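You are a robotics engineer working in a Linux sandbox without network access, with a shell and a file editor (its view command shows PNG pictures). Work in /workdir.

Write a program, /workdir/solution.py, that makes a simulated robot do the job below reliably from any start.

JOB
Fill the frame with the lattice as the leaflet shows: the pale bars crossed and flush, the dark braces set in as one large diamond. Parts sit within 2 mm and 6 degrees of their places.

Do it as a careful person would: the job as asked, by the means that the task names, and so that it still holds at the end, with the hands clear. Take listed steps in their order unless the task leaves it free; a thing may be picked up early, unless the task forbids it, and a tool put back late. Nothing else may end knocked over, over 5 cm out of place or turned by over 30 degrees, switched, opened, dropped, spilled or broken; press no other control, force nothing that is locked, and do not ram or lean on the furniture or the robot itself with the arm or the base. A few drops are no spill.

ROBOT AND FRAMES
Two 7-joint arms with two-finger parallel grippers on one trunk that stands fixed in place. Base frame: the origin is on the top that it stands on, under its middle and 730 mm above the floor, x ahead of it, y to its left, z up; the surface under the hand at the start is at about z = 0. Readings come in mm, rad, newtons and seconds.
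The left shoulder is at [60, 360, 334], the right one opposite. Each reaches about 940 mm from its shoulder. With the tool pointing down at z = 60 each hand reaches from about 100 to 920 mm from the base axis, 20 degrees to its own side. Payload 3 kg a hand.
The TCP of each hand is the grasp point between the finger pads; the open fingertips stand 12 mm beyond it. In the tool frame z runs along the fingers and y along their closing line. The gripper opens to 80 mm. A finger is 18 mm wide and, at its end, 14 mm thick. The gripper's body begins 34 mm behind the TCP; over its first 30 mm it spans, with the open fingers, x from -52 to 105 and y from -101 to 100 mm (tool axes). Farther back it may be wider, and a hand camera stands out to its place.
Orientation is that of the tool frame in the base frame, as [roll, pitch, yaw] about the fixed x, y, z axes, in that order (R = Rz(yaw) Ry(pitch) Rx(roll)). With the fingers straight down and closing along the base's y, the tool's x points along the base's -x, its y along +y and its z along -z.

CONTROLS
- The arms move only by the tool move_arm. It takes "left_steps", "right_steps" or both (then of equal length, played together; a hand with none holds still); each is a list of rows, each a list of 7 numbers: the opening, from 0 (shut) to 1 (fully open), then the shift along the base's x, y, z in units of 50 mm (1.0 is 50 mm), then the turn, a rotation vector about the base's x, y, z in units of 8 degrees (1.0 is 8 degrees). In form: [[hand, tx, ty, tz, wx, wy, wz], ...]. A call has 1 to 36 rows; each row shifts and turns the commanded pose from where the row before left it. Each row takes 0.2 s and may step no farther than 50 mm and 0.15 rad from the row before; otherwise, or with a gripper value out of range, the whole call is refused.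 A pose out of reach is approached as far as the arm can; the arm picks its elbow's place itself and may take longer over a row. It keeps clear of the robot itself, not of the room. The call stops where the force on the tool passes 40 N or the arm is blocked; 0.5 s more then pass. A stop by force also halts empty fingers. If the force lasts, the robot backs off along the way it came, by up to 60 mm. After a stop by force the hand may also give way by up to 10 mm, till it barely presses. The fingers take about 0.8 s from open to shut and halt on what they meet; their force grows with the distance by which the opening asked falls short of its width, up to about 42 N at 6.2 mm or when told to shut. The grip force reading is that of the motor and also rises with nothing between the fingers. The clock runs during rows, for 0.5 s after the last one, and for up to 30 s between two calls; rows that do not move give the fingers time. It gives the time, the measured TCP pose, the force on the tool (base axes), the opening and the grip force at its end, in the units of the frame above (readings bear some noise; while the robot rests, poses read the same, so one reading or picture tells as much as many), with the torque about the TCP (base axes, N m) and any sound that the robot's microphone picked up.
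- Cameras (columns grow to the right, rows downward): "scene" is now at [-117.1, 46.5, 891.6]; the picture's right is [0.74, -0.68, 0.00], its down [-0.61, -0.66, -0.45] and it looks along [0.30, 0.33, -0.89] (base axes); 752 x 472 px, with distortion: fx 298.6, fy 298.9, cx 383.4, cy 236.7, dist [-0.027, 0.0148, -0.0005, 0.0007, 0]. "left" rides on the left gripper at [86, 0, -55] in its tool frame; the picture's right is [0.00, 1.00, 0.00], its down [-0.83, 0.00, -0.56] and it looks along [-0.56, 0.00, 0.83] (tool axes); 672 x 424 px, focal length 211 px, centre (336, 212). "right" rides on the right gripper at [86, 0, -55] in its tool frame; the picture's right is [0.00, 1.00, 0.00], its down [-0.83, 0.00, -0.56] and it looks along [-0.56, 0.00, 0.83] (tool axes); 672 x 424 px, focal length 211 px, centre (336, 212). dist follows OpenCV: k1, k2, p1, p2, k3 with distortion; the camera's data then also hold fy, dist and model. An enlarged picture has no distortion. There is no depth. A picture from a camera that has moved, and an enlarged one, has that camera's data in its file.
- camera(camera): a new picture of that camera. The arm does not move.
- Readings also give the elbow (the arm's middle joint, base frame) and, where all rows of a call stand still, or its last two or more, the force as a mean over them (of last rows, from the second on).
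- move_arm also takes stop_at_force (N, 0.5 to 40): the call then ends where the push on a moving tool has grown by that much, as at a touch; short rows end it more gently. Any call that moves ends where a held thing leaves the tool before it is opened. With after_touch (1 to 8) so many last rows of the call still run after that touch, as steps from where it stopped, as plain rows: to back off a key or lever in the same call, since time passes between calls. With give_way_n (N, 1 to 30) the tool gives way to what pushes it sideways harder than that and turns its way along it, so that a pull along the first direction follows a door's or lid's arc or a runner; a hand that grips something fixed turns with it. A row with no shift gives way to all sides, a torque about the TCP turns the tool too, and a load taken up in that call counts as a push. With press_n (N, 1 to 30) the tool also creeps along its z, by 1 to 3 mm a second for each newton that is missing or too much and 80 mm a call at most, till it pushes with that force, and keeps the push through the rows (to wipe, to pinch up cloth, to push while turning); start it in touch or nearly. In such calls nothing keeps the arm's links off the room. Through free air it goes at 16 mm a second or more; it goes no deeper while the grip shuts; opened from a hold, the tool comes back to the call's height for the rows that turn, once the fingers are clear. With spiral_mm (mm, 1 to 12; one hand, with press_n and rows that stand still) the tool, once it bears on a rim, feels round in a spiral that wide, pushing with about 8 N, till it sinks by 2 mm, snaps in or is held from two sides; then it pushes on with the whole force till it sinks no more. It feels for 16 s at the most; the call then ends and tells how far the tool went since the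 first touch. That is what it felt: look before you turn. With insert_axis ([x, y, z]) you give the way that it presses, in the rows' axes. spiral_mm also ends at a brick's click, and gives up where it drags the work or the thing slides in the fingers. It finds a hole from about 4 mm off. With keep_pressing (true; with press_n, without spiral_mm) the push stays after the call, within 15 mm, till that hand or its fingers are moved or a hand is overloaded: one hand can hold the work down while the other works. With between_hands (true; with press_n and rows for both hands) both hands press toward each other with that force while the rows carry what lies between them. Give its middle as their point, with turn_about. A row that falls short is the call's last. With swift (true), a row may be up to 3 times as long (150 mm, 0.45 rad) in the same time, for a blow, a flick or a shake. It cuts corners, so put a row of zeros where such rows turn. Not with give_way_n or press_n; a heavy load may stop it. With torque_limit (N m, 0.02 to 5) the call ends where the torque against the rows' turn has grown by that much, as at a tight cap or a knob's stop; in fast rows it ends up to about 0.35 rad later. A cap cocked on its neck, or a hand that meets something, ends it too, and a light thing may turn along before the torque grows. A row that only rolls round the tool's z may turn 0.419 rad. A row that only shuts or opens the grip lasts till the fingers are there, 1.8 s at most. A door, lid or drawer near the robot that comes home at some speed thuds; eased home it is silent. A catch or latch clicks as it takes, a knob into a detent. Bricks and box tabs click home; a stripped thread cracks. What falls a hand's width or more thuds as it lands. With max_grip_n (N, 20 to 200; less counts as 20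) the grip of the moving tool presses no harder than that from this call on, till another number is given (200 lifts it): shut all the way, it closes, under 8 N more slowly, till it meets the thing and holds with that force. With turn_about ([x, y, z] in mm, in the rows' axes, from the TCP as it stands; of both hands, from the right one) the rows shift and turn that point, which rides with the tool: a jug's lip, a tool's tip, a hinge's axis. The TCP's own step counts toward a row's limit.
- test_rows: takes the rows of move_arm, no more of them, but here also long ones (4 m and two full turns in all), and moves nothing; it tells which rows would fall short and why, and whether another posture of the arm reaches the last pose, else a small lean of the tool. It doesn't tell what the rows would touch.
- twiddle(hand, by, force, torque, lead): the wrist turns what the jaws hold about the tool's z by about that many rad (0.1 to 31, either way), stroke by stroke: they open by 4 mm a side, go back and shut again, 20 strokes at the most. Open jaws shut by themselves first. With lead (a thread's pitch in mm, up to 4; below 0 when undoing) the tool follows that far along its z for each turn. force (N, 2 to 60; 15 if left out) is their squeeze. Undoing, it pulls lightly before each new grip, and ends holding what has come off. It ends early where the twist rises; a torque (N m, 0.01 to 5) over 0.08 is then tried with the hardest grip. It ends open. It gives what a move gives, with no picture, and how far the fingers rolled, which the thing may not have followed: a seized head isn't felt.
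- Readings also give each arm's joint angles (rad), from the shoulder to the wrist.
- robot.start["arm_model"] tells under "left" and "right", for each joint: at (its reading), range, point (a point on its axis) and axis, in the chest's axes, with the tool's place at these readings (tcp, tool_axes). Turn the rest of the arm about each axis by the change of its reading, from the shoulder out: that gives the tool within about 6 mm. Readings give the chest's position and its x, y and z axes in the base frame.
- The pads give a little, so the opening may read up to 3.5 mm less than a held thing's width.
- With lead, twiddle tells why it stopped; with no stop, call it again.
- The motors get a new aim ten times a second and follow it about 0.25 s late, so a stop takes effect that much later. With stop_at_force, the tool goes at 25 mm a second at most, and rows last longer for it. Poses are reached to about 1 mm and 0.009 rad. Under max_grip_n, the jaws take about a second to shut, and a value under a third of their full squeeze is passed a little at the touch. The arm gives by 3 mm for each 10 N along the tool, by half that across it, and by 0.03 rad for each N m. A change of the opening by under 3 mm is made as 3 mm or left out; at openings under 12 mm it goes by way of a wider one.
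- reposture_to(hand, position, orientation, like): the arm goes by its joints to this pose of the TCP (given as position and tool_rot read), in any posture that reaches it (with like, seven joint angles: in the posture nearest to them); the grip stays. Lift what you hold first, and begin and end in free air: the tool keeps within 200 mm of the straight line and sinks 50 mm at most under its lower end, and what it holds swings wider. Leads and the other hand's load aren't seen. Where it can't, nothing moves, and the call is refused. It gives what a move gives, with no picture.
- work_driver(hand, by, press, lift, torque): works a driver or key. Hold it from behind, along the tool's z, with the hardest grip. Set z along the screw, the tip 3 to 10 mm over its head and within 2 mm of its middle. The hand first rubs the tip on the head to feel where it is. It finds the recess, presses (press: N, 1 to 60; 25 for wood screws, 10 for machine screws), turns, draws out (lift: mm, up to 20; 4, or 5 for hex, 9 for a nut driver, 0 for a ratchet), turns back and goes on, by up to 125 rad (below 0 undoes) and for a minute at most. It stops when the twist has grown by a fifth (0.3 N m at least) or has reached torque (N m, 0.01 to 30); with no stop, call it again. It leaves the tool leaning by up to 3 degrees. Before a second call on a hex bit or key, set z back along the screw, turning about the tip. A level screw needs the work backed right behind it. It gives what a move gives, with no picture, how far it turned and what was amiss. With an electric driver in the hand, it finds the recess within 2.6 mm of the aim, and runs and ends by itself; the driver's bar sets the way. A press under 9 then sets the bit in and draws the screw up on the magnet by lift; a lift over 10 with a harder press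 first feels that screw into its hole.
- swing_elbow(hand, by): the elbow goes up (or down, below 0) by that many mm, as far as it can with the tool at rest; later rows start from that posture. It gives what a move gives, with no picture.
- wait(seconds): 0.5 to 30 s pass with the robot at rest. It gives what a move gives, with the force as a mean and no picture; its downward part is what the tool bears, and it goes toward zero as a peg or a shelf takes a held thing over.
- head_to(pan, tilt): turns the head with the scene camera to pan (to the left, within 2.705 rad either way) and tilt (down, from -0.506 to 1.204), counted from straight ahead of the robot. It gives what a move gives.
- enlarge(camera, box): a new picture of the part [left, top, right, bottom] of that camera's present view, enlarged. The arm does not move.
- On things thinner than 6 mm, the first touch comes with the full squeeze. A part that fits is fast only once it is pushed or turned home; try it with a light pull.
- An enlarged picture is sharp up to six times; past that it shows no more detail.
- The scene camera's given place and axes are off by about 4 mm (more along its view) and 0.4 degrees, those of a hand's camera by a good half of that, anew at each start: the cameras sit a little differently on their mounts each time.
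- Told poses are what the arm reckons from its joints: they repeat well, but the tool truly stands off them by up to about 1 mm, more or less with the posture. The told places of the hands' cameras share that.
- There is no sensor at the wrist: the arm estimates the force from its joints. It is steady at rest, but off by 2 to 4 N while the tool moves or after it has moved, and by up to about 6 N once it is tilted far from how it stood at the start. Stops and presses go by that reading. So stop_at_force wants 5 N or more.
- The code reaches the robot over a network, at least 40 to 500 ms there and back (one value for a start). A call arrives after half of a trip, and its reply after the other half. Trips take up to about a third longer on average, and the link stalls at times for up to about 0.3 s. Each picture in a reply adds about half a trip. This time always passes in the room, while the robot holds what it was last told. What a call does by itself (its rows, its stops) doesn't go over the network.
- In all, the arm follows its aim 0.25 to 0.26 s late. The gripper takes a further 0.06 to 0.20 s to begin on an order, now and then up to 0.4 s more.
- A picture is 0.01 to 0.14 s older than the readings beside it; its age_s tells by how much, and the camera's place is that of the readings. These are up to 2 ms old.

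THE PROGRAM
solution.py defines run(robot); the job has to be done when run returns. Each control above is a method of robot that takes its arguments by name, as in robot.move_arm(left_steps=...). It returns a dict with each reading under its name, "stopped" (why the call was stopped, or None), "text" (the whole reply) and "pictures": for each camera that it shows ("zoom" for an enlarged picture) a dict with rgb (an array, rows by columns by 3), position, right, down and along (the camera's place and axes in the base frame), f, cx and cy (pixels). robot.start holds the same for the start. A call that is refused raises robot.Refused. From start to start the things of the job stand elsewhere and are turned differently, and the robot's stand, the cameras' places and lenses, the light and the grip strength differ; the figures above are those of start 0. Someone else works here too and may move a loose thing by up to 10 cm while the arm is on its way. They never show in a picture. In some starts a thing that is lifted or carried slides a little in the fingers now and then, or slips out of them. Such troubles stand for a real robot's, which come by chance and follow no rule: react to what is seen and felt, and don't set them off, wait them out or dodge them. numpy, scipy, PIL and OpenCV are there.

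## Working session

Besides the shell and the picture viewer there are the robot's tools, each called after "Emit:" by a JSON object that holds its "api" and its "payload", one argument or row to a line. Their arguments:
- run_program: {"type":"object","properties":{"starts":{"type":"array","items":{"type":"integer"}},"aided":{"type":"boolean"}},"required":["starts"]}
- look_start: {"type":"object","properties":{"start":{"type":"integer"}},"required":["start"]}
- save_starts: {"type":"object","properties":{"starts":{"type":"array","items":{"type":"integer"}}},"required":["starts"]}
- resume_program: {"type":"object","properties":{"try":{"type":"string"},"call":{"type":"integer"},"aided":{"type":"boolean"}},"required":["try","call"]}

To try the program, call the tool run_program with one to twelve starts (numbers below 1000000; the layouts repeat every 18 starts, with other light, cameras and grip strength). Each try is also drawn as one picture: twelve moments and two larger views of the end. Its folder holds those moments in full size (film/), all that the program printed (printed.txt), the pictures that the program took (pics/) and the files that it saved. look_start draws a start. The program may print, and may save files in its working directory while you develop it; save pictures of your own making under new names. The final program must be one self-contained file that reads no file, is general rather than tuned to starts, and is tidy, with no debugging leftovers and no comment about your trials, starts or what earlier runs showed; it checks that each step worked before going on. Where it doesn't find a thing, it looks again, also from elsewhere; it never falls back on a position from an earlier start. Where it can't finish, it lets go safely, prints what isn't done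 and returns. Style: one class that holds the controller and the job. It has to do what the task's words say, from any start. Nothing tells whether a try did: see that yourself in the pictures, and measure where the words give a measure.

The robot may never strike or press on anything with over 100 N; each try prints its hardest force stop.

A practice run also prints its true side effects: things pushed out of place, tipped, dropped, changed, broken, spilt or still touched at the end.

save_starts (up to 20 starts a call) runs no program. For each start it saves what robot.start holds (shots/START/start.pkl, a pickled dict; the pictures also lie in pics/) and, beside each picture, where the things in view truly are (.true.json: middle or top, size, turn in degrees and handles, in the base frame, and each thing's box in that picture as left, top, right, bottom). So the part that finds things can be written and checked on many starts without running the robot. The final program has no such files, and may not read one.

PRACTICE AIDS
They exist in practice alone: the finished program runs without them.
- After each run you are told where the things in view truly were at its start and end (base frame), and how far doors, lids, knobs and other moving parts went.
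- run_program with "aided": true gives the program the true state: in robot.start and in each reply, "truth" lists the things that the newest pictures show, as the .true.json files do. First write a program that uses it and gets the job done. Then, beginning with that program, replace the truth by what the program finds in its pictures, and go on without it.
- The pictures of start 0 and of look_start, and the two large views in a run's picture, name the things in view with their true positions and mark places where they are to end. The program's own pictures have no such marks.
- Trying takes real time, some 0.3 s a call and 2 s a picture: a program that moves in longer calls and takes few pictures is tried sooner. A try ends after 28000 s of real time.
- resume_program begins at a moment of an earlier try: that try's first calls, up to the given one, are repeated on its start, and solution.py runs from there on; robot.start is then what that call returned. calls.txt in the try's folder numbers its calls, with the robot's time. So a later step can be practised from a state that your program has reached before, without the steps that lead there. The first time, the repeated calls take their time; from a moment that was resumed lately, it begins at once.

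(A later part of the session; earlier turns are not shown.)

```bash
cd /workdir; cat src/70_skills* src/80_job* src/99_tail*
```

```text
    # ------------------------------------------------------------------ handling

    def lower(self, hand, pose, force, step=4.0):
        """Go down to a pose gently; gives by how much a touch ended it early."""
        self.move(hand, [pose], step=step, stop_at_force=force)
        return self.tool(hand)[2, 3] - pose[2, 3] if self.state["stopped"] else 0.0

    def lift(self, hand, height=HOVER):
        top = shift(z=height) @ self.aim[hand]
        for _ in range(2):
            if self.move(hand, [shift(z=min(6, top[2, 3] - self.aim[hand][2, 3])) @ self.aim[hand], top], step=12.0):
                return

    def ease_into(self, hand, pose):
        """Come to a pose from a little way off, since the arm leaves out very small moves."""
        return self.move(hand, [shift(z=4) @ pose @ turn(1, 1, 1), pose], step=12.0)

    def look_at(self, hand, part):
        """Refine a part's pose from just above it; False where it is not there, or not lying as was thought."""
        spread = (5, 0.05, 5, 0.05, 4, 0.05) if self.lies_flat(part.pose) else (5, 5, 0.05, 0.05, 0.05, 4)
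        slides = np.arange(-24, 25, 8) if part.kind == "bar" else [0]
        view = self.photo(hand, WIDE)
        pose, share = max((self.fit_lengthwise(part.kind, part.pose, slides, [view], spread, reaches)
                           for reaches in ((6, 3, 1.5, 1), (2, 1))), key=lambda fit: fit[1])
        off = unscrew(inverse(part.pose) @ pose)
        self.note("look", part.kind, off, share)
        if share < 0.4 or length(off[:3] * [0.2 if part.kind == "bar" else 1, 1, 1]) > 6:
            return False
        part.pose = pose
        self.draw_parts()
        return True

    def pick(self, plan):
        """Take the planned part and lift it; False where the plan has to be made anew."""
        hand, part, row = plan.hand, plan.part, [plan.row]
        flat = self.lies_flat(part.pose)
        table = self.grips[part.kind, flat]
        self.gap[hand] = table.gap[plan.row]
        (pose,), *_ = self.grasps(hand, part, row)
        if not self.travel(hand, shift(z=HOVER) @ pose, then=[pose]):
            return False
        part.tries += 1
        if not self.look_at(hand, part):
            self.doubts.append(part.pose[:2, 3])
            raise Surprise(f"a {part.kind} is not where it was")
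        (pose,), (cost,), _ = self.grasps(hand, part, row)
        if cost == np.inf:
            part.tries -= 0.7
            return False
        self.ease_into(hand, shift(z=22) @ pose)
        if self.lower(hand, pose, 8) > 2.5:
            raise Surprise(f"the fingers met something above a {part.kind}")
        self.set_gap(hand, 0.0, 20 if table.width[plan.row] > TALL else 200)
        nominal = inverse(table.grip[plan.row])
        seat = self.seat(part.pose)
        slid = unscrew(inverse(self.tool(hand)) @ seat @ table.approach[plan.row])
        self.held[hand] = SimpleNamespace(kind=part.kind, flat=flat, width=table.width[plan.row], pose=inverse(seat) @ part.pose,
                                          seat=screw(slid * [1, 0, 1, 0, 1, 0]) @ nominal, square=table.skew[plan.row] == 0)
        self.take_off_map(part)
        self.check_hold(hand)
        self.lift(hand)
        return True

    def let_go(self, hand, gap):
        self.held[hand] = None
        self.set_gap(hand, gap)

    def set_down(self, hand, places):
        """Stand or lay the held part on a free spot, where it can be taken with a better grip.

        A bar that is the wrong way up for these places is tipped over onto its face.
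        """
        held = self.held[hand]
        for _ in range(4):
            pose = self.resting_place(hand, places)
            if pose is not None and self.travel(hand, shift(z=HOVER) @ pose, then=[pose]):
                break
        else:
            raise Surprise(f"there is no way to set down a {held.kind}")
        if not self.suits(held, places[0]):
            self.move(hand, [shift(z=12) @ pose @ held.seat @ turn(x=22) @ inverse(held.seat)], step=12.0, stop_at_force=10)
            self.let_go(hand, 44.0)
            raise Surprise("a bar had to be laid down")
        self.move(hand, [shift(z=12) @ pose], step=12.0, stop_at_force=10)
        early = self.lower(hand, shift(z=-4) @ pose, 6) - 4
        self.let_go(hand, held.width + 12)
        self.lift(hand)
        if early > 6:
            raise Surprise(f"a {held.kind} was set down on something")
        line = pose @ held.seat
        seat = shift(*line[:2, 3], self.heights(self.ground, line[:3, 3]) + (THICK if held.flat else TALL) / 2)
        self.parts.append(SimpleNamespace(kind=held.kind, pose=seat @ turn(z=heading(line[:2, 0])) @ held.pose, tries=0))
        self.draw_parts()

    def hand_over(self, giver, place):
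        """Pass a flat part to the other hand, which takes it by its faces; gives the hand that then holds it."""
        held, taker = self.held[giver], HANDS[giver == "left"]
        for _ in range(4):
            meeting = self.meeting(giver, place)
            if meeting is None:
                break
            give, take, roll = meeting
            self.gap[taker] = 24.0
            if not self.travel(giver, give) or not self.travel(taker, take @ shift(z=-90), then=[take], alone=False):
                continue
            if not self.move(taker, [take @ shift(z=-25), take], step=10.0, stop_at_force=8):
                self.move(taker, [take @ shift(z=-90)])
                break
            self.set_gap(taker, 0.0)
            if not 2 < self.state[taker + "_finger_gap"] < THICK + 2:
                self.set_gap(taker, 24.0)
                self.move(taker, [take @ shift(z=-90)])
                break
            seat = inverse(take) @ give @ held.seat @ turn(x=roll)
            self.held[taker] = SimpleNamespace(kind=held.kind, flat=False, width=THICK, seat=seat,
                                               pose=turn(x=-roll) @ held.pose, square=False)
            self.let_go(giver, 30.0)
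            self.move(giver, [give @ shift(z=-20), give @ shift(z=-90)], step=15.0)
            return taker
        return giver

    def drag(self, parts, places):
        """Drag one of these parts, which no grip can take, out into the open; False where there is no way."""
        for part in parts:
            self.take_off_map(part)
            for _ in range(4):
                hand, start, end = self.slide(part, places) or (None,) * 3
                if hand is None:
                    break
                self.gap[hand] = 0.0
                if self.travel(hand, shift(z=HOVER) @ start, then=[start, end]):
                    self.lower(hand, shift(z=6) @ start, 8)
                    self.lower(hand, shift(z=-4) @ start, 5, step=1.0)
                    touch = self.aim[hand]
                    self.move(hand, [touch] * 5 + [end @ inverse(start) @ touch], step=3.0, press_n=7, insert_axis=[0, 0, -1])
                    self.note("drag", touch[2, 3] - start[2, 3], self.tool(hand)[:3, 3] - end[:3, 3], self.state[hand + "_force"])
                    self.aim[hand], self.readings[hand] = self.tool(hand), 0
                    self.lift(hand)
                    self.doubts.append(end[:2, 3])
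                    self.survey()
                    return True
            self.parts.append(part)
            self.draw_parts()
        return False

    def measure(self, hand, target):
        """From above its place: the frame's pose, and the held part's seat in the hand, out of one picture.

        The part is held back a little, so that its end shows against the floor.
        """
        held = self.held[hand]
        for back in (18, 45, -5) if held.kind == "bar" else (6, 14, -2):
            self.ease_into(hand, target @ shift(-np.sign(held.seat[0, 0]) * back, 0, TALL + 5) @ inverse(held.seat))
            view = self.photo(hand, AHEAD)
            frame = self.fit_frame(view, self.frame, (3, 3, 0.5, 0.1, 0.1, 1), (30, 15, 8, 4))
            pose, share = self.fit_lengthwise(held.kind, view.tool @ held.seat, (0, -5, 5, -10, 10, -16, 16, -22, 22), [view],
                                              (3, 0.5, 0.2, 0.3, 0.1, 0.4), (3.5, 1.5, 0.8, 0.5), fingers=view.tool)
            end = grid(np.sign(held.seat[0, 0]) * (LENGTH[held.kind] / 2 + np.array([-2.5, 2.5])), [0], (-7, 7))
            within, beyond = np.fmin(*self.sample(view, self.likeness(view, "held"), carry(pose, end)).reshape(2, 2).T)
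            self.note("measure", frame is not None and unscrew(inverse(self.frame) @ frame), unscrew(inverse(view.tool @ held.seat) @ pose), within - beyond, share)
            if frame is not None and share > 0.35 and within - beyond > 0.1:
                held.seat = inverse(view.tool) @ pose
                return frame
        raise Surprise(f"the {held.kind} in the hand, or the frame, is not to be made out")

    def beside(self, hand, target):
        """The tool pose that rests the held part on top of the frame beside its place, on the side with more room."""
        held = self.held[hand]
        sides = [target @ shift(0, side * (12 if held.kind == "bar" else 7), TALL) for side in (-1, 1)]
        return max(sides, key=lambda side: min(length(side[:2, 3] - arm.base) for arm in self.arms.values())) @ inverse(held.seat)

    def level(self, hand, target):
        """Rest the held part on top of the frame, so that it comes to sit level in the fingers."""
        held, beside = self.held[hand], self.beside(hand, target)
        self.move(hand, [shift(z=max(14, self.aim[hand][2, 3] - beside[2, 3])) @ beside, shift(z=14) @ beside], step=12.0)
        self.lower(hand, shift(z=-16) @ beside, 16, step=3.0)
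        rest = self.tool(hand) @ held.seat
        self.note("level", rest[2, 3] - TOP_Z - TALL / 2, self.state[hand + "_force"])
        if abs(rest[2, 3] - TOP_Z - TALL / 2) > 7:
            raise Surprise("the top of the frame is not where it should be")
        held.seat = inverse(self.tool(hand)) @ shift(*rest[:2, 3], TOP_Z + TALL / 2) @ turn(z=heading(rest[:2, 0]))

    def enter(self, hand, target, proud):
        """Lower the held part into its place, to within proud of its seat; False where it catches.

        One end goes in first, and is then slid up to the wall before it, so that the other end clears its own.
        """
        held = self.held[hand]
        dip = math.degrees(6.2 / LENGTH[held.kind])
        steps = [(-1.3, TALL + 6, dip), (-1.3, TALL - 0.5, dip), (1.2, TALL - 0.5, dip), (1.2, TALL - 3.5, 0),
                 (0.2, TALL - 6, 0), (0.2, proud, 0)]
        ways = [np.array([target @ shift(end * along, 0, up - TALL / 2) @ turn(y=end * angle) @ shift(z=TALL / 2)
                          @ inverse(held.seat) for along, up, angle in steps])
                for end in np.sign(held.seat[0, 0]) * np.array([1, -1, 0])]
        poses = next((way for way in ways if self.reach(hand, way[1:2], held.width, 0.0)[1][0] < np.inf), ways[-1])
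        self.ease_into(hand, poses[0])
        self.move(hand, poses[1:], step=2.0, stop_at_force=14)
        early, push = self.tool(hand)[2, 3] - poses[-1][2, 3], self.state[hand + "_force"][2]
        self.note("insert", early, unscrew(inverse(poses[-1]) @ self.tool(hand)), self.state[hand + "_force"])
        caught = early > 1.6 or push > 6.5
        if caught:
            self.lift(hand, HOVER - early - proud)
        return not caught

    def insert(self, hand, places):
        """Set the held part into one of these places and press it flush; False where this grip does not allow that."""
        held = self.held[hand]
        (cost,), ((place, target),) = self.insertions(hand, places, inverse(held.seat)[None])
        if cost == np.inf or held.flat or not held.square or not self.suits(held, place):
            return False
        pose = target @ inverse(held.seat)
        (end,), _, (proud,) = self.reach(hand, pose[None], 15.0, 10.0)
        if not self.travel(hand, shift(z=HOVER) @ pose, then=[self.beside(hand, target), end]):
            return False
        place.tries += 1
        inside = inverse(self.frame) @ target
        for _ in range(3):
            self.level(hand, target)
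            target = self.measure(hand, target) @ inside
            if self.enter(hand, target, proud):
                self.let_go(hand, 15.0)
                self.lift(hand, 30)
                self.press(place, FLUSH)
                return True
        raise Surprise(f"a {held.kind} does not go into its place")

    def push(self, spots, force):
        """Push with shut fingertips on the first handy one of these spots of the lattice, and then on the rim nearby.

        Gives how much higher than the rim the spot feels.
        """
        side = grid([(INNER + OUTER) / 2], (np.arange(4) - 1.5) * PITCH, [0])
        rim = np.concatenate([carry(turn(z=angle), side) for angle in (0, 90, 180, 270)])
        options = []
        for hand, (rank, spot) in itertools.product(HANDS, enumerate(spots)):
            touches, cost = self.touches(self.frame @ shift(*spot[:2], TOP_Z))
            cost += self.reach(hand, touches, 0.0, 1.0)[1] + 6 * rank + 10 * self.parked[hand]
            cost += np.abs(self.to_polar(hand, touches) - self.to_polar(hand, self.aim[hand][None]))[:, 3] / 60
            ways = (rim - spot)[:, :2] @ self.frame[:2, :2].T
            for row in np.argsort(cost)[:12]:
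                seconds = np.array([shift(*way) @ touches[row] for way in ways])
                total = cost[row] + self.reach(hand, seconds, 0.0, 1.0)[1] + length(ways, axis=1) / 30
                options.append((total.min(), hand, [touches[row], seconds[total.argmin()]]))
        for cost, hand, pair in sorted(options, key=lambda option: option[0])[:30]:
            self.gap[hand] = 0.0
            if cost < np.inf and self.travel(hand, shift(z=24) @ pair[0], then=[shift(z=-6) @ pose for pose in pair]):
                heights = []
                for touch in pair:
                    self.move(hand, [shift(z=24) @ touch, shift(z=12) @ touch], step=12.0)
                    self.lower(hand, shift(z=-11) @ touch, force, step=1.0)
                    heights.append(self.tool(hand)[2, 3])
                    self.lift(hand, 24)
                self.note("press", heights[0] - heights[1], heights[1] - pair[1][2, 3], hand, cost, pair[0][:2, 3], pair[1][:2, 3])
                return heights[0] - heights[1]
        raise Surprise("no finger can get at the lattice")

    def press(self, place, tolerance):
        """Push a part home and feel whether it is flush: a bar on both halves, a brace on its middle.

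        What has gone in but sticks is pushed harder.
        """
        place.done = place.doubted = False
        shares = np.array([0.37, 0.12, -0.12]) * LENGTH[place.kind]
        halves = [carry(place.pose, grid(side * shares, [0], [0])) for side in (-1, 1)]
        checks = halves if place.kind == "bar" else [[place.pose[:3, 3]]]
        proud = [self.push(spots, 10) for spots in checks]
        if tolerance < max(proud) < TALL - 4:
            for spots in halves if place.kind == "brace" else ():
                self.push(spots, 20)
            proud = [self.push(spots, 20) for spots in checks]
        if np.abs(proud).max() > tolerance:
            raise Surprise(f"a {place.kind} is not flush")
        place.done = True
        self.draw_ground()

    def press_fallen(self, places):
        """Press home a loose part that already stands in one of these places; False where there is none."""
        for part, place in itertools.product(self.parts, places):
            off = inverse(self.frame @ place.pose) @ part.pose
            entered = abs(off[2, 3]) + abs(off[2, 0]) * LENGTH[part.kind] / 2 < (9 if part.kind == "bar" else 13)
            in_place = entered and length(off[:2, 3]) < 3 and abs(off[0, 0]) > 0.99 and abs(off[2, 2]) > 0.97
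            if in_place and self.suits(part, place) and place.pressed < 2:
                place.pressed += 1
                self.take_off_map(part)
                self.press(place, FLUSH + 0.6)
                return True
        return False

    # ------------------------------------------------------------------- the job

    def tasks(self, missing):
        """What to try next, as parts with the places of one step: first what lies in the way, then what is due.

        Flat bars are kept for when too few stand the right way up, and the others for when there is none else.
        """
        for part in [part for part in self.parts if self.in_the_way(part)]:
            places = [place for place in missing if self.suits(part, place)] or missing
            yield [part], [place for place in places if place.step == places[0].step]
        due = [place for place in missing if place.step == missing[0].step]
        alike = [part for part in self.parts if part.kind == due[0].kind]
        suited = [part for part in alike if self.suits(part, due[0])]
        standing = [part for part in suited if not self.lies_flat(part.pose)]
        if len(standing) >= len(due):
            yield standing, due
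        yield suited or alike * (len(alike) == sum(place.kind == due[0].kind for place in missing)), due

    def advance(self, missing):
        """Bring one part into its place, or a step nearer to that."""
        if self.press_fallen(missing):
            return
        for parts, places in self.tasks(missing):
            plan = self.plan(parts, places)
            self.note("plan", plan and (plan.hand, plan.part.kind, unscrew(plan.part.pose), plan.row, plan.cost))
            if plan and self.pick(plan):
                hand = self.hand_over(plan.hand, places[0]) if self.held[plan.hand].flat else plan.hand
                if places[0] is not missing[0] or not self.insert(hand, places):
                    self.set_down(hand, places)
            if plan or self.drag(parts, places):
                return
        raise Surprise(f"no {missing[0].kind} is within reach")

    def free_hands(self):
        """Put down whatever is held, on a free spot or else right where it is, and lift the hands off the work."""
        for hand in HANDS:
            held = self.held[hand]
            if held:
                try:
                    self.lift(hand)
                    self.set_down(hand, [place for place in self.places if self.suits(held, place)])
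                except Surprise:
                    if self.held[hand]:
                        self.lower(hand, shift(z=-self.aim[hand][2, 3]) @ self.aim[hand], 6)
                        self.let_go(hand, held.width + 12)
            if not self.parked[hand] and self.aim[hand][2, 3] < 200:
                if self.state[hand + "_finger_gap"] > max(2, self.gap[hand] + 2):
                    self.set_gap(hand, min(self.state[hand + "_finger_gap"] + 10, FULL_GAP))
                self.lift(hand)

    def look_round(self):
        """Find the frame, unless it is known, and then the parts."""
        self.free_hands()
        if self.overview is None or len(self.tint) < len(HANDS):
            for hand in HANDS:
                self.park(hand)
            self.find_frame()
            for hand in HANDS:
                self.calibrate(hand)
        self.survey()

    def work(self):
        """Do the leaflet's steps in their order, and look round anew after each surprise."""
        idle, fewest, informed, inspected = 0, len(self.places), False, False
        while idle < PATIENCE:
            missing = [place for place in self.places if not place.done]
            doubted = [place for place in self.places if place.doubted]
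            idle, fewest = (0, len(missing)) if len(missing) < fewest else (idle + 1, fewest)
            try:
                if not informed:
                    self.look_round()
                    informed = True
                elif doubted and not any(self.in_the_way(part) for part in self.parts):
                    self.press(doubted[0], FLUSH + 0.6)
                elif missing:
                    self.advance(missing)
                elif inspected:
                    return
                else:
                    self.inspect()
                    inspected = True
            except Exception as trouble:
                print(f"Looking again: {trouble}.")
                informed = inspected = False

    def run(self):
        try:
            self.work()
        finally:
            with contextlib.suppress(Surprise, self.robot.Refused):
                self.free_hands()
                for hand in HANDS:
                    self.park(hand)
        missing = [place.kind for place in self.places if not place.done]
        print(f"Not done: {missing.count('bar')} bars and {missing.count('brace')} braces are not in." if missing else "Done.")

def run(robot):
    LatticeJob(robot).run()
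```

```bash
cd /workdir; cat src/50_map* src/55_survey* src/60_plan*
```

```text
    # ------------------------------------------------------- what is in the way

    @staticmethod
    def heights(raster, points):
        cell = np.clip(np.rint(points[..., :2] - MAP_CORNER).astype(int), 0, np.array(MAP_SIZE) - 1)
        return raster[cell[..., 1], cell[..., 0]]

    @staticmethod
    def stamp(raster, points, top):
        """Raise a height map to top over the outline of these points."""
        hull = cv2.convexHull(np.int32(np.rint(points[:, :2] - MAP_CORNER)))
        x, y, width, height = cv2.boundingRect(hull)
        patch = raster[max(y, 0):y + height, max(x, 0):x + width]
        mask = cv2.fillConvexPoly(np.zeros(patch.shape, np.uint8), hull - [max(x, 0), max(y, 0)], 1)
        np.maximum(patch, mask * top, out=patch, casting="unsafe")

    def draw_ground(self):
        """Draw the height map of everything but the loose parts, at a pixel a millimetre."""
        y, x = np.mgrid[:MAP_SIZE[1], :MAP_SIZE[0]].astype(np.float32) + MAP_CORNER[::-1, None, None]
        into = inverse(self.frame)
        ahead, aside = (into[k, 0] * x + into[k, 1] * y + into[k, 3] for k in (0, 1))
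        foot = self.leaflet_foot[np.clip(aside + 700, 0, len(self.leaflet_foot) - 1).astype(int)]
        ground = np.where(ahead >= foot, np.minimum((ahead - foot) * LEAFLET_SLOPE + 3, LEAFLET_Z), 0)
        ground[np.abs(aside) > BENCH_HALF] = LEAFLET_Z
        ground[ahead > WALL] = WALL_Z
        for arm in self.arms.values():
            ground[np.hypot(x - arm.base[0], y - arm.base[1]) < FOOT] = FOOT_Z
        self.foreign = np.uint8(ground > 0)
        for x0, x1, y0, y1, top in [BOARD, *FITTINGS, (-OUTER, OUTER, -OUTER, OUTER, TOP_Z)]:
            ground[(ahead >= x0) & (ahead <= x1) & (aside >= y0) & (aside <= y1)] = top
        ground[np.maximum(np.abs(ahead), np.abs(aside)) < INNER] = FLOOR_Z
        self.ground = np.float32(ground)
        for place in self.places:
            if place.done:
                self.stamp(self.ground, carry(self.frame @ place.pose, self.corners(place.kind)), TOP_Z)
        self.draw_parts()

    def draw_parts(self):
        """Add the loose parts, with a tight margin for the fingers and a wide one for the rest of the hand."""
        self.solid = self.ground.copy()
        for part in self.parts:
            ends = np.linspace(-0.5, 0.5, 9 if abs(part.pose[2, 0]) > 0.03 else 2) * LENGTH[part.kind]
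            for piece in itertools.pairwise(ends):
                corners = self.corners(part.kind)
                corners = carry(part.pose, np.c_[np.clip(corners[:, 0], *piece), corners[:, 1:]])
                self.stamp(self.solid, corners, corners[:, 2].max())
        self.tight, self.wide = (cv2.dilate(self.solid, np.ones((size, size), np.uint8)) for size in (3, 9))
        self.stamp(self.wide, carry(self.frame, grid((-OUTER, OUTER), (-OUTER, OUTER), [0])), TOP_Z)
        for arm in self.arms.values():
            cv2.circle(self.wide, np.int32(arm.base - MAP_CORNER).tolist(), FOOT_ROOM, FOOT_Z, cv2.FILLED)

    def take_off_map(self, part):
        self.parts = [other for other in self.parts if other is not part]
        self.draw_parts()

    @staticmethod
    def hand_shape():
        """Points on the shut fingers, and on the hand's body with its camera and the wrist."""
        finger = np.concatenate([grid(np.linspace(-PAD_HALF, PAD_HALF, 5), np.linspace(0.01, thick, 4), [z])
                                 for z, thick in ((TIP, 14), (4, 16.5), (-8, 20.5), (-22, 25))])
        body = [grid(xs, np.linspace(-101, 101, 18), [z])
                for xs, z in (((-15, -5, 5, 15), -34), ((-27, 27), -60), ((-31, 31), -100))]
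        body += [grid([x], (-14, 0, 14), [z]) for x, z in ((97, -49), (109, -70), (86, -56), (74, -63), (50, -70))]
        body += [grid((-52, -41, -30), np.linspace(-35, 35, 7), (-45, -83))]
        body += [carry(turn(z=angle), grid([55], [0], (-110, -160, -210, -260))) for angle in range(0, 360, 30)]
        return np.r_[finger, finger * [1, -1, 1]], np.concatenate(body)

    def fingers(self, gaps):
        return self.finger_points + np.sign(self.finger_points) * [0, 0.5, 0] * np.reshape(gaps, (-1, 1, 1))

    def sunk(self, raster, poses, points):
        """For each pose, how deep the deepest of its points lies in a height map."""
        points = carry(poses, points)
        return (self.heights(raster, points) - points[..., 2]).max(axis=-1)

    def footprint(self, kind, flat, margin=0.0):
        """Points over a part's underside, in axes that have z up however it lies."""
        half, side, below = LENGTH[kind] / 2, (TALL if flat else THICK) / 2, (THICK if flat else TALL) / 2
        return grid(*(np.linspace(-size, size, int(size / 2) + 2) for size in (half + margin / 2, side + margin)), [-below])

    def lift_needed(self, hand, poses):
        points, held = np.r_[self.fingers(self.gap[hand])[0], self.body_points], self.held[hand]
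        if held:
            points = np.r_[points, carry(held.seat, self.footprint(held.kind, held.flat))]
        return np.maximum(self.sunk(self.wide, poses, points) + 15, 0)

    # -------------------------------------------------------------- looking round

    def look_from(self, place, turns, box=None):
        """A picture with a hand's camera at or near this place, by the arm and the turn of the tool that suit best."""
        ways = list(itertools.product(turns, (0, 45, 90)))
        poses = np.array([shift(*place) @ shift(out) @ spin @ DOWN @ shift(*-CAMERA[:3, 3]) for spin, out in ways])
        options = [(strain + 0.3 * self.parked[hand] + 0.03 * k + ways[k][1] / 30, hand, poses[k])
                   for hand in HANDS for k, strain in enumerate(self.reach(hand, poses, self.gap[hand], 0.0)[1] / 2)]
        for cost, hand, pose in sorted(options, key=lambda option: option[0])[:4]:
            if cost < np.inf and self.travel(hand, pose):
                return self.photo(hand, box)
        return None

    def find_frame(self):
        """Look for the frame from high above, from one place after another."""
        for place in ((300, 100, 500), (330, 300, 450), (330, -150, 450), (360, 500, 450), (330, -400, 450)):
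            view = self.look_from(place, [turn(y=15), turn(z=-45) @ turn(y=15), turn(z=45) @ turn(y=15)])
            frame = view and self.spot_frame(view)
            if frame is not None:
                self.frame, self.overview, self.parts = frame, view, []
                return self.draw_ground()
        raise Surprise("the frame is nowhere to be seen")

    def calibrate(self, hand):
        """Look at the frame with the wrist turned four ways, to learn the camera's seat and colours."""
        bearing, radius = self.to_polar(hand, (self.frame @ DOWN)[None])[0, :2]
        for height in (200, 230):
            poses = [self.from_polar(hand, bearing, np.clip(radius, 350, 720), height, twist) for twist in (-120, -40, 40, 120)]
            views = [self.photo(hand, [126, 0, 546, 265]) for pose in poses if self.travel(hand, pose)]
            if len(views) > 2 and self.fit_mount(views):
                self.learn_tint(views[1])
                return
        raise Surprise(f"the {hand} camera does not make out the frame")

    def survey(self):
        """Look along the whole board, and closely where a part was in doubt, and find the loose parts.

        Each survey looks from other places than the last. The plainest parts are found first, as others may lie on them.
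        """
        stagger, height = (1, -1)[self.surveys % 2], 260 + 25 * (self.surveys % 3)
        self.surveys += 1
        turns = [turn(z=yaw) @ turn(y=19) for yaw in (-90, 90)]
        spots = carry(self.frame, np.array([(27 - 30 * stagger * (-1) ** k, 120 * k - 420, height) for k in range(8)]))
        shots = [(spot, turns) for spot in spots]
        shots += [((min(x, 450) - 25, y + aside, 200), turns + [turn(y=19)]) for x, y in self.doubts[-2:] for aside in (-50, 50)]
        shots.sort(key=lambda shot: shot[0][1], reverse=self.parked["right"])
        views = [view for view in (self.look_from(*shot, WIDE) for shot in shots) if view]
        self.check_frame([view for view in views if length(view.told[:2, 3] - self.frame[:2, 3]) < 120])
        self.find_leaflets(views + [self.overview])
        self.parts, self.doubts = [], []
        self.draw_ground()
        for least, kind in itertools.product((0.7, 0.45), LENGTH):
            self.parts += self.find_parts(views, kind, least)
            self.draw_parts()

    def misfits(self, view, frame, places):
        """For each of these filled places, how much floor shows in it or is hidden beside it; nan if out of view."""
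        green = self.colours(view)[0] < -0.05
        bodies = [self.region(view, frame @ place.pose, self.corners(place.kind)) for place in places]
        floor, opening = (self.region(view, frame, grid((-INNER, INNER), (-INNER, INNER), [z])) for z in (FLOOR_Z, TOP_Z))
        bare = ndimage.binary_erosion(floor & opening & ~np.any(bodies, axis=0), iterations=2)
        for body in bodies:
            core, beside = ndimage.binary_erosion(body), ndimage.binary_dilation(body, iterations=9) & bare
            in_view = core.any() and beside.any() and body[1:-1, 1:-1].sum() == body.sum()
            yield green[core].mean() + (~green)[beside].mean() if in_view else math.nan

    def check_frame(self, views):
        """Keep up with the frame, should it have slid, and doubt a part that is in where it looks wrong in all views."""
        seen = [(view, self.fit_frame(view, self.frame)) for view in views]
        seen = [(view, frame) for view, frame in seen if frame is not None]
        if not seen:
            self.overview = None
            raise Surprise("the frame is not where it was")
        _, frame = min(seen, key=lambda pair: length(pair[0].told[:2, 3] - self.frame[:2, 3]))
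        if length(unscrew(inverse(self.frame) @ frame) * [1, 1, 0, 0, 0, 2]) > 2:
            self.frame = shift(*frame[:2, 3]) @ turn(z=heading(frame[:2, 0]))
        filled = [place for place in self.places if place.done]
        for place, *misfits in zip(filled, *(self.misfits(view, frame, filled) for view, frame in seen)):
            self.note("check", place.kind, np.fmin.reduce(misfits) > 0.12, misfits)
            place.doubted = np.fmin.reduce(misfits) > 0.3

    def inspect(self):
        """Look at the finished lattice from two sides."""
        turns = [turn(z=yaw) @ turn(y=19) for yaw in (-90, 90)]
        views = [self.look_from(spot, turns, WIDE) for spot in carry(self.frame, grid([0], (-30, 30), [240]))]
        self.check_frame([view for view in views if view])

    # ------------------------------------------------------------------ planning

    @staticmethod
    def seat(pose):
        """A part's pose turned about its length so that z is up, however it lies."""
        return max((pose @ turn(x=angle) for angle in (0, 90, 180, 270)), key=lambda turned: turned[2, 2])

    @staticmethod
    def grip_table(kind, flat):
        """All the ways to take a part from above, as tool poses in its seat's axes.

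        With a skewed approach, the shutting fingers turn the part into the grip. A brace can also be taken by its ends,
        but a flat one only so that a corner of each point lies well on a pad.
        """
        width, height = (TALL, THICK) if flat else (THICK, TALL)
        depth = THICK - 0.7 if flat else 12.0 if kind == "bar" else 7.0
        spots = (0, 23, 46, 69, 84) if kind == "bar" else (0, 13, 19)
        rows = []
        for pitch, flip, play in itertools.product((0, -10, 10, -18, 18, -25, 25, -35, 35, -45, 45), (0, 180), (13.0, 7.0)):
            lean = math.radians(pitch)
            tips = shift(z=height / 2 - depth + PAD_HALF * abs(math.sin(lean))) @ turn(z=flip) @ turn(y=pitch) @ DOWN
            tool, cost = tips @ shift(z=-TIP), (pitch / 25) ** 2 + (1.0 if play < 10 else 0.0)
            for spot, skew in itertools.product({*spots, *(-spot for spot in spots)}, (0, -25, 25, -45, 45)):
                twist = math.radians(abs(skew))
                gap = width / math.cos(twist) + 2 * (PAD_HALF + depth * abs(math.tan(lean))) * math.tan(twist) + play
                grip = shift(spot) @ tool
                off_centre = abs(spot) / LENGTH[kind]
                rows.append((shift(spot) @ turn(z=skew) @ tool, grip, gap, width, abs(skew),
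                             cost + 16 * off_centre ** 2 + abs(skew) / 8))
            for aside in (0.0, -4.0, 4.0) if kind == "brace" else ():
                lowest = PAD_HALF * np.clip(pitch / (10 if flat else 30), -1, 1) * math.cos(lean) * (-1 if flip else 1)
                grip = turn(z=90) @ shift(aside * (1 if flat or pitch == 0 else 0.5) - lowest) @ tool
                corner_on_pad = (TALL / 2 - CHAMFER + aside * np.sign(lowest)) * abs(math.tan(lean)) < 1.6
                if corner_on_pad or not flat:
                    rows.append((grip, grip, LENGTH[kind] + play, LENGTH[kind], 0.0, cost + 2 + abs(aside) / 3))
        names = ("approach", "grip", "gap", "width", "skew", "cost")
        table = SimpleNamespace(**{name: np.array(column) for name, column in zip(names, zip(*rows))})
        table.slack = 1.2 if flat else depth - 4.0
        return table

    def reach(self, hand, tools, gaps, slack):
        """Tool poses raised till the fingers clear all things, and their costs.

        The cost is infinite where that takes more than slack, where the body is in the way, or out of reach.
        """
        rise = np.maximum(self.sunk(self.tight, tools, self.fingers(gaps)) + 0.6, 0)
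        tools = tools.copy()
        tools[:, 2, 3] += rise
        good = (rise <= slack) & (self.sunk(self.wide, tools, self.body_points) < -2)
        for other, pose in self.refused:
            if other == hand:
                good &= length((tools - pose)[:, :3] * [70, 70, 70, 1], axis=(1, 2)) > 30
        cost = np.full(len(tools), np.inf)
        if good.any():
            radius = length(tools[good, :2, 3] - self.arms[hand].base, axis=1)
            hardest = tools[good]
            hardest[radius < EASY_RADIUS, 2, 3] += HOVER
            cost[good] = 2 * self.posture(hand, hardest)[1] + (radius / 600) ** 3
        return tools, cost, rise

    def insertions(self, hand, places, grips):
        """For each grip, the cheapest way to one of these places: its cost, the place, and the part's seat there."""
        kind = places[0].kind
        tips = carry(grips, np.array([[0, 0, TIP]]))[:, 0]
        upright = (np.abs(grips[:, 1, 1]) > 0.99) & (grips[:, 2, 2] < -0.87)
        near_end = LENGTH[kind] / 2 - tips[:, 0] * np.sign(grips[:, 0, 0])
        fit = upright & (np.abs(tips[:, 0]) < (75 if kind == "bar" else 8)) & (near_end < 85)
        ways = [(place, self.frame @ self.seat(place.pose) @ turn(z=yaw)) for place in places for yaw in (0, 180)]
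        costs = np.full((len(ways), len(grips)), np.inf)
        for k, (place, seat) in enumerate(ways if fit.any() else []):
            under = carry(seat, self.footprint(kind, False))
            if (self.heights(self.solid, under) <= self.heights(self.ground, under)).all():
                costs[k, fit] = self.reach(hand, seat @ grips[fit], 15.0, 1.0 if kind == "bar" else 10.0)[1] + place.tries
        return costs.min(axis=0), [ways[k] for k in costs.argmin(axis=0)]

    @staticmethod
    def taking_spots(kind, grips):
        """For grips on a flat part, where along it the other hand can take it over; nan where it can't."""
        away = -np.sign(grips[:, 0, 2])
        spots = carry(grips, np.array([[0, 0, TIP]]))[:, 0, 0] - away * (27 if kind == "brace" else 45)
        leaning = (np.abs(np.abs(grips[:, 0, 2]) - 0.42) < 0.08) & (np.abs(grips[:, 1, 1]) > 0.99)
        return np.where(leaning & (np.abs(spots) < LENGTH[kind] / 2 - 11), spots, math.nan)

    def onward(self, hand, places, flat):
        """For each grip of the table, the cost of what is still to do once a part is held so."""
        table = self.grips[places[0].kind, flat]
        if flat:
            return np.where(np.isnan(self.taking_spots(places[0].kind, table.grip)), RELAY, 0) + HAND_OVER + RELAY
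        cost = np.full(len(table.cost), RELAY)
        square = table.skew == 0
        cost[square] = np.minimum(self.insertions(hand, places, table.grip[square])[0], RELAY)
        return cost

    @staticmethod
    def suits(part, place):
        """Whether a part, loose or held, can go to a place as it is or once it is stood up."""
        return part.kind == place.kind and (part.kind == "brace" or part.pose[2, 2] * place.pose[2, 2] > -0.7)

    def grasps(self, hand, part, rows=slice(None)):
        """Tool poses that take a part where it is with these rows of the grip table, their costs, and their rise."""
        flat = self.lies_flat(part.pose)
        table, seat = self.grips[part.kind, flat], self.seat(part.pose)
        tools, cost, rise = self.reach(hand, seat @ table.approach[rows], table.gap[rows], table.slack)
        turned = tools @ inverse(table.grip[rows])
        swept = self.sunk(self.ground, turned, self.footprint(part.kind, flat)) + rise
        shut = self.sunk(self.ground, tools, self.fingers(table.width[rows] + 2))
        cost[(shut > 0) | (table.skew[rows] > 0) & (swept > 1.5)] = np.inf
        return tools, cost + table.cost[rows] + rise / 2, rise

    def in_the_way(self, part):
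        """Whether a part lies in or on the frame, or on top of another part."""
        line = carry(part.pose, grid(np.linspace(-0.5, 0.5, 60) * LENGTH[part.kind], [0], [0]))
        if np.abs(carry(inverse(self.frame), line)[:, :2]).max(axis=1).min() < INNER + 8:
            return True
        for other in self.parts:
            local = carry(inverse(self.seat(other.pose)), line)
            reach = np.array([LENGTH[other.kind], TALL if self.lies_flat(other.pose) else THICK]) / 2
            if ((np.abs(local[:, :2]) < reach).all(axis=1) & (local[:, 2] > 3)).any():
                return True
        return False

    def plan(self, parts, places):
        """The cheapest grasp of one of these parts, with a view to these places; None if there is none."""
        plans = []
        for hand, flat in itertools.product(HANDS, {self.lies_flat(part.pose) for part in parts}):
            onward = self.onward(hand, places, flat)
            for part in parts:
                if self.lies_flat(part.pose) == flat:
                    _, cost, rise = self.grasps(hand, part)
                    cost += np.where(rise > 3, np.maximum(onward, RELAY), onward)
                    row = int(np.argmin(cost))
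                    plans.append(SimpleNamespace(cost=cost[row] + 10 * part.tries, hand=hand, part=part, row=row))
        return min((plan for plan in plans if plan.cost < np.inf), key=lambda plan: plan.cost, default=None)

    def free_seats(self, kind, flat):
        """Seats on bare, level board or table, with room round them for the fingers."""
        spots = carry(self.frame, grid(np.arange(-200, 150, 25), np.arange(-500, 501, 25), [0]))
        spots = spots[np.abs(carry(inverse(self.frame), spots)[:, :2]).max(axis=1) > OUTER]
        spots[:, 2] = self.heights(self.ground, spots)
        spots = spots[(spots[:, 2] <= BOARD_Z) & (self.heights(self.wide, spots) == spots[:, 2])]
        seats = np.tile([turn(z=yaw) for yaw in range(0, 360, 30)], (len(spots), 1, 1))
        seats[:, :3, 3] = np.repeat(spots, 12, axis=0) + [0, 0, (THICK if flat else TALL) / 2]
        under = carry(seats, self.footprint(kind, flat, 8.0))
        level = (self.heights(self.wide, under) < under[..., 2] + 0.1) & (self.heights(self.ground, under) > under[..., 2] - 0.1)
        return seats[level.all(axis=1)]

    def prospects(self, seats, places, flat, count):
        """For each seat, the cost of taking a part from there to one of the places, by the best so many grips."""
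        table, best = self.grips[places[0].kind, flat], np.full(len(seats), 1000.0)
        for hand in HANDS:
            ahead = self.onward(hand, places, flat) + table.cost
            ahead[(table.skew > 0) | (table.gap < table.width + 10)] = np.inf
            for row in np.argsort(ahead)[:count]:
                best = np.minimum(best, self.reach(hand, seats @ table.approach[row], table.gap[row], 1.2)[1] + ahead[row])
        return best

    def resting_place(self, hand, places):
        """The tool pose that sets the held part down where it is best taken on from; None if there is none."""
        held = self.held[hand]
        seats = self.free_seats(held.kind, held.flat)
        tools, cost, rise = self.reach(hand, seats @ inverse(held.seat), held.width + 12, 10.0)
        cost += length(seats[:, :2, 3] - self.aim[hand][:2, 3], axis=1) / 200 + 10 * rise
        good = np.flatnonzero(cost < np.inf)
        if len(good) == 0:
            return None
        good = good[::1 + len(good) // 500]
        return tools[good[np.argmin(cost[good] + self.prospects(seats[good], places, held.flat, 4))]]

    def meeting(self, giver, place):
        """Tool poses for the giver and the taker of the flat part in hand, so that it ends standing as place needs."""
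        held, taker = self.held[giver], HANDS[giver == "left"]
        grip = inverse(held.seat)
        spot, away = self.taking_spots(held.kind, grip[None])[0], -np.sign(grip[0, 2])
        if np.isnan(spot):
            return None
        rolls = [roll for roll in (90, -90) if held.kind == "brace" or (turn(x=-roll) @ held.pose)[2, 2] * place.pose[2, 2] > 0]
        options = []
        for roll, yaw, tilt, x, y in itertools.product(rolls, range(0, 360, 20), (35, 45, 55), (300, 360, 420), (-150, -75, 0, 75, 150)):
            seat = shift(x, y, 110) @ turn(z=yaw) @ turn(x=-math.copysign(tilt, roll))
            taken = turn(x=roll) @ shift(spot, 0, 0.5) @ turn(z=90 + 90 * away) @ turn(y=25) @ DOWN @ shift(z=-TIP)
            options.append((seat @ grip, seat @ taken, roll))
        gives, takes, rolls = (np.array(column) for column in zip(*options))
        apart = (takes - gives)[:, 1, 2] * np.sign(self.arms[giver].base[1])
        over_frame = np.abs(carry(inverse(self.frame), gives[:, :3, 3])[:, :2]).max(axis=1) < OUTER + 40
        cost = self.reach(giver, gives, 30.0, 0.0)[1] + self.reach(taker, takes, 24.0, 0.0)[1] - 2 * apart + 3 * over_frame
        best = np.argmin(np.where(apart > 0.5, cost, np.inf))
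        return (gives[best], takes[best], rolls[best]) if cost[best] < np.inf and apart[best] > 0.5 else None

    @staticmethod
    def touches(spot):
        """Tool poses that set the shut fingertips on a spot, turned and leaning in all ways, and the costs of the leans."""
        ways = grid(range(0, 360, 15), (0, -10, 10, -18, 18, -30, 30, -42, 42))
        poses = [spot @ turn(z=yaw) @ turn(y=pitch) @ DOWN @ shift(PAD_HALF * np.sign(pitch), 0, -TIP) for yaw, pitch in ways]
        return np.array(poses), (ways[:, 1] / 18) ** 2

    def slide(self, part, places):
        """The hand and its two poses that drag a part under the shut fingertips to where a grip can take it.

        Where no single drag does that, it is dragged towards the middle of the bench.
        The part must be off the map. It follows the fingers only part of the way.
        """
        kind, flat, seat = part.kind, self.lies_flat(part.pose), self.seat(part.pose)
        ways = np.array([(far * math.cos(angle), far * math.sin(angle), 0, 0, 0, spin) for far in (8, 16, 30, 60, 110)
                         for angle in np.arange(16) * math.pi / 8 + math.radians(heading(self.frame[:2, 0]))
                         for spin in np.array([0, -1, 1, -2, 2, -4, 4]) * 700 / LENGTH[kind]])

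        def dragged(way):
            return shift(*seat[:3, 3]) @ screw(way) @ shift(*-seat[:3, 3])

        foot = self.footprint(kind, flat, -2.0)
        paths = np.array([[dragged(way * share) @ seat for share in (0.2, 0.4, 0.65, 0.85, 1.0)] for way in ways])
        free = self.sunk(self.tight, paths, foot).max(axis=1) < max(self.sunk(self.tight, seat, foot), 0) + 1.5
        if not free.any():
            return None
        ways = ways[free]
        costs = self.prospects(paths[free, 2], places, flat, 130) + length(ways, axis=1) / 20
        costs += (costs > 1000) * length(paths[free, 2, :2, 3] - [300, 0], axis=1) / 5
        spots = grid(np.array([0, -0.2, 0.2, -0.38, 0.38]) * LENGTH[kind], (0, -4, 4), [(THICK if flat else TALL) / 2])
        touches, awkward = (np.concatenate(column) for column in zip(*(self.touches(seat @ shift(*spot)) for spot in spots)))
        awkward += length(touches[:, :2, 3] - seat[:2, 3], axis=1) * 4 / LENGTH[kind]
        starts = {hand: self.reach(hand, touches, 0.0, 1.0)[1] + awkward for hand in HANDS}
        for way in ways[np.argsort(costs)[:15]]:
            totals = np.array([starts[hand] + self.reach(hand, dragged(way) @ touches, 0.0, 1.0)[1] for hand in HANDS])
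            arm, row = np.unravel_index(np.argmin(totals), totals.shape)
            if totals[arm, row] < np.inf:
                return HANDS[arm], touches[row], dragged(way) @ touches[row]
        return None
```

```bash
cd /workdir; ls runs/ | tail -15; ls runs/027_start35; awk '{print}' runs/027_start35/calls.txt | grep -nE " 11(0|1|2)[0-9]\.[0-9]" | cut -c1-260 | head -40
```

```text
025_start110
025_start111
026_start10
026_start28
026_start46
026_start64
026_start82
027_start20
027_start22
027_start24
027_start26
027_start29
027_start31
027_start34
027_start35
calls.txt
film
film.png
log.txt
pics
printed.txt
solution.py
v001.pkl
v002.pkl
v003.pkl
v004.pkl
v005.pkl
v006.pkl
v007.pkl
v008.pkl
v009.pkl
v010.pkl
v011.pkl
v012.pkl
v013.pkl
v014.pkl
v015.pkl
v016.pkl
v017.pkl
v018.pkl
v019.pkl
v020.pkl
v021.pkl
v022.pkl
v023.pkl
v024.pkl
v025.pkl
v026.pkl
v027.pkl
v028.pkl
v029.pkl
v030.pkl
v031.pkl
v032.pkl
v033.pkl
v034.pkl
v035.pkl
v036.pkl
v037.pkl
v038.pkl
v039.pkl
v040.pkl
v041.pkl
v042.pkl
v043.pkl
v044.pkl
v045.pkl
v046.pkl
v047.pkl
v048.pkl
v049.pkl
v050.pkl
v051.pkl
v052.pkl
v053.pkl
v054.pkl
v055.pkl
v056.pkl
v057.pkl
v058.pkl
v059.pkl
v060.pkl
v061.pkl
v062.pkl
v063.pkl
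v064.pkl
v065.pkl
v066.pkl
v067.pkl
v068.pkl
v069.pkl
v070.pkl
v071.pkl
v072.pkl
v073.pkl
v074.pkl
v075.pkl
v076.pkl
v077.pkl
v078.pkl
v079.pkl
v080.pkl
v081.pkl
v082.pkl
v083.pkl
v084.pkl
v085.pkl
v086.pkl
v087.pkl
v088.pkl
v089.pkl
v090.pkl
v091.pkl
v092.pkl
v093.pkl
642:642 1100.7 s move_arm
643:643 1103.3 s move_arm
644:644 1104.7 s move_arm
645:645 1104.8 s enlarge
646:646 1105.9 s move_arm
647:647 1108.9 s move_arm
648:648 1110.1 s move_arm
649:649 1111.2 s move_arm
650:650 1111.5 s test_rows
651:651 1113.1 s move_arm
652:652 1114.2 s move_arm
653:653 1117.1 s move_arm
654:654 1118.3 s move_arm
655:655 1119.7 s move_arm
656:656 1122.8 s move_arm
657:657 1124.0 s move_arm
658:658 1124.4 s test_rows
659:659 1126.6 s move_arm
660:660 1126.7 s enlarge
661:661 1128.1 s move_arm
662:662 1129.9 s move_arm
```

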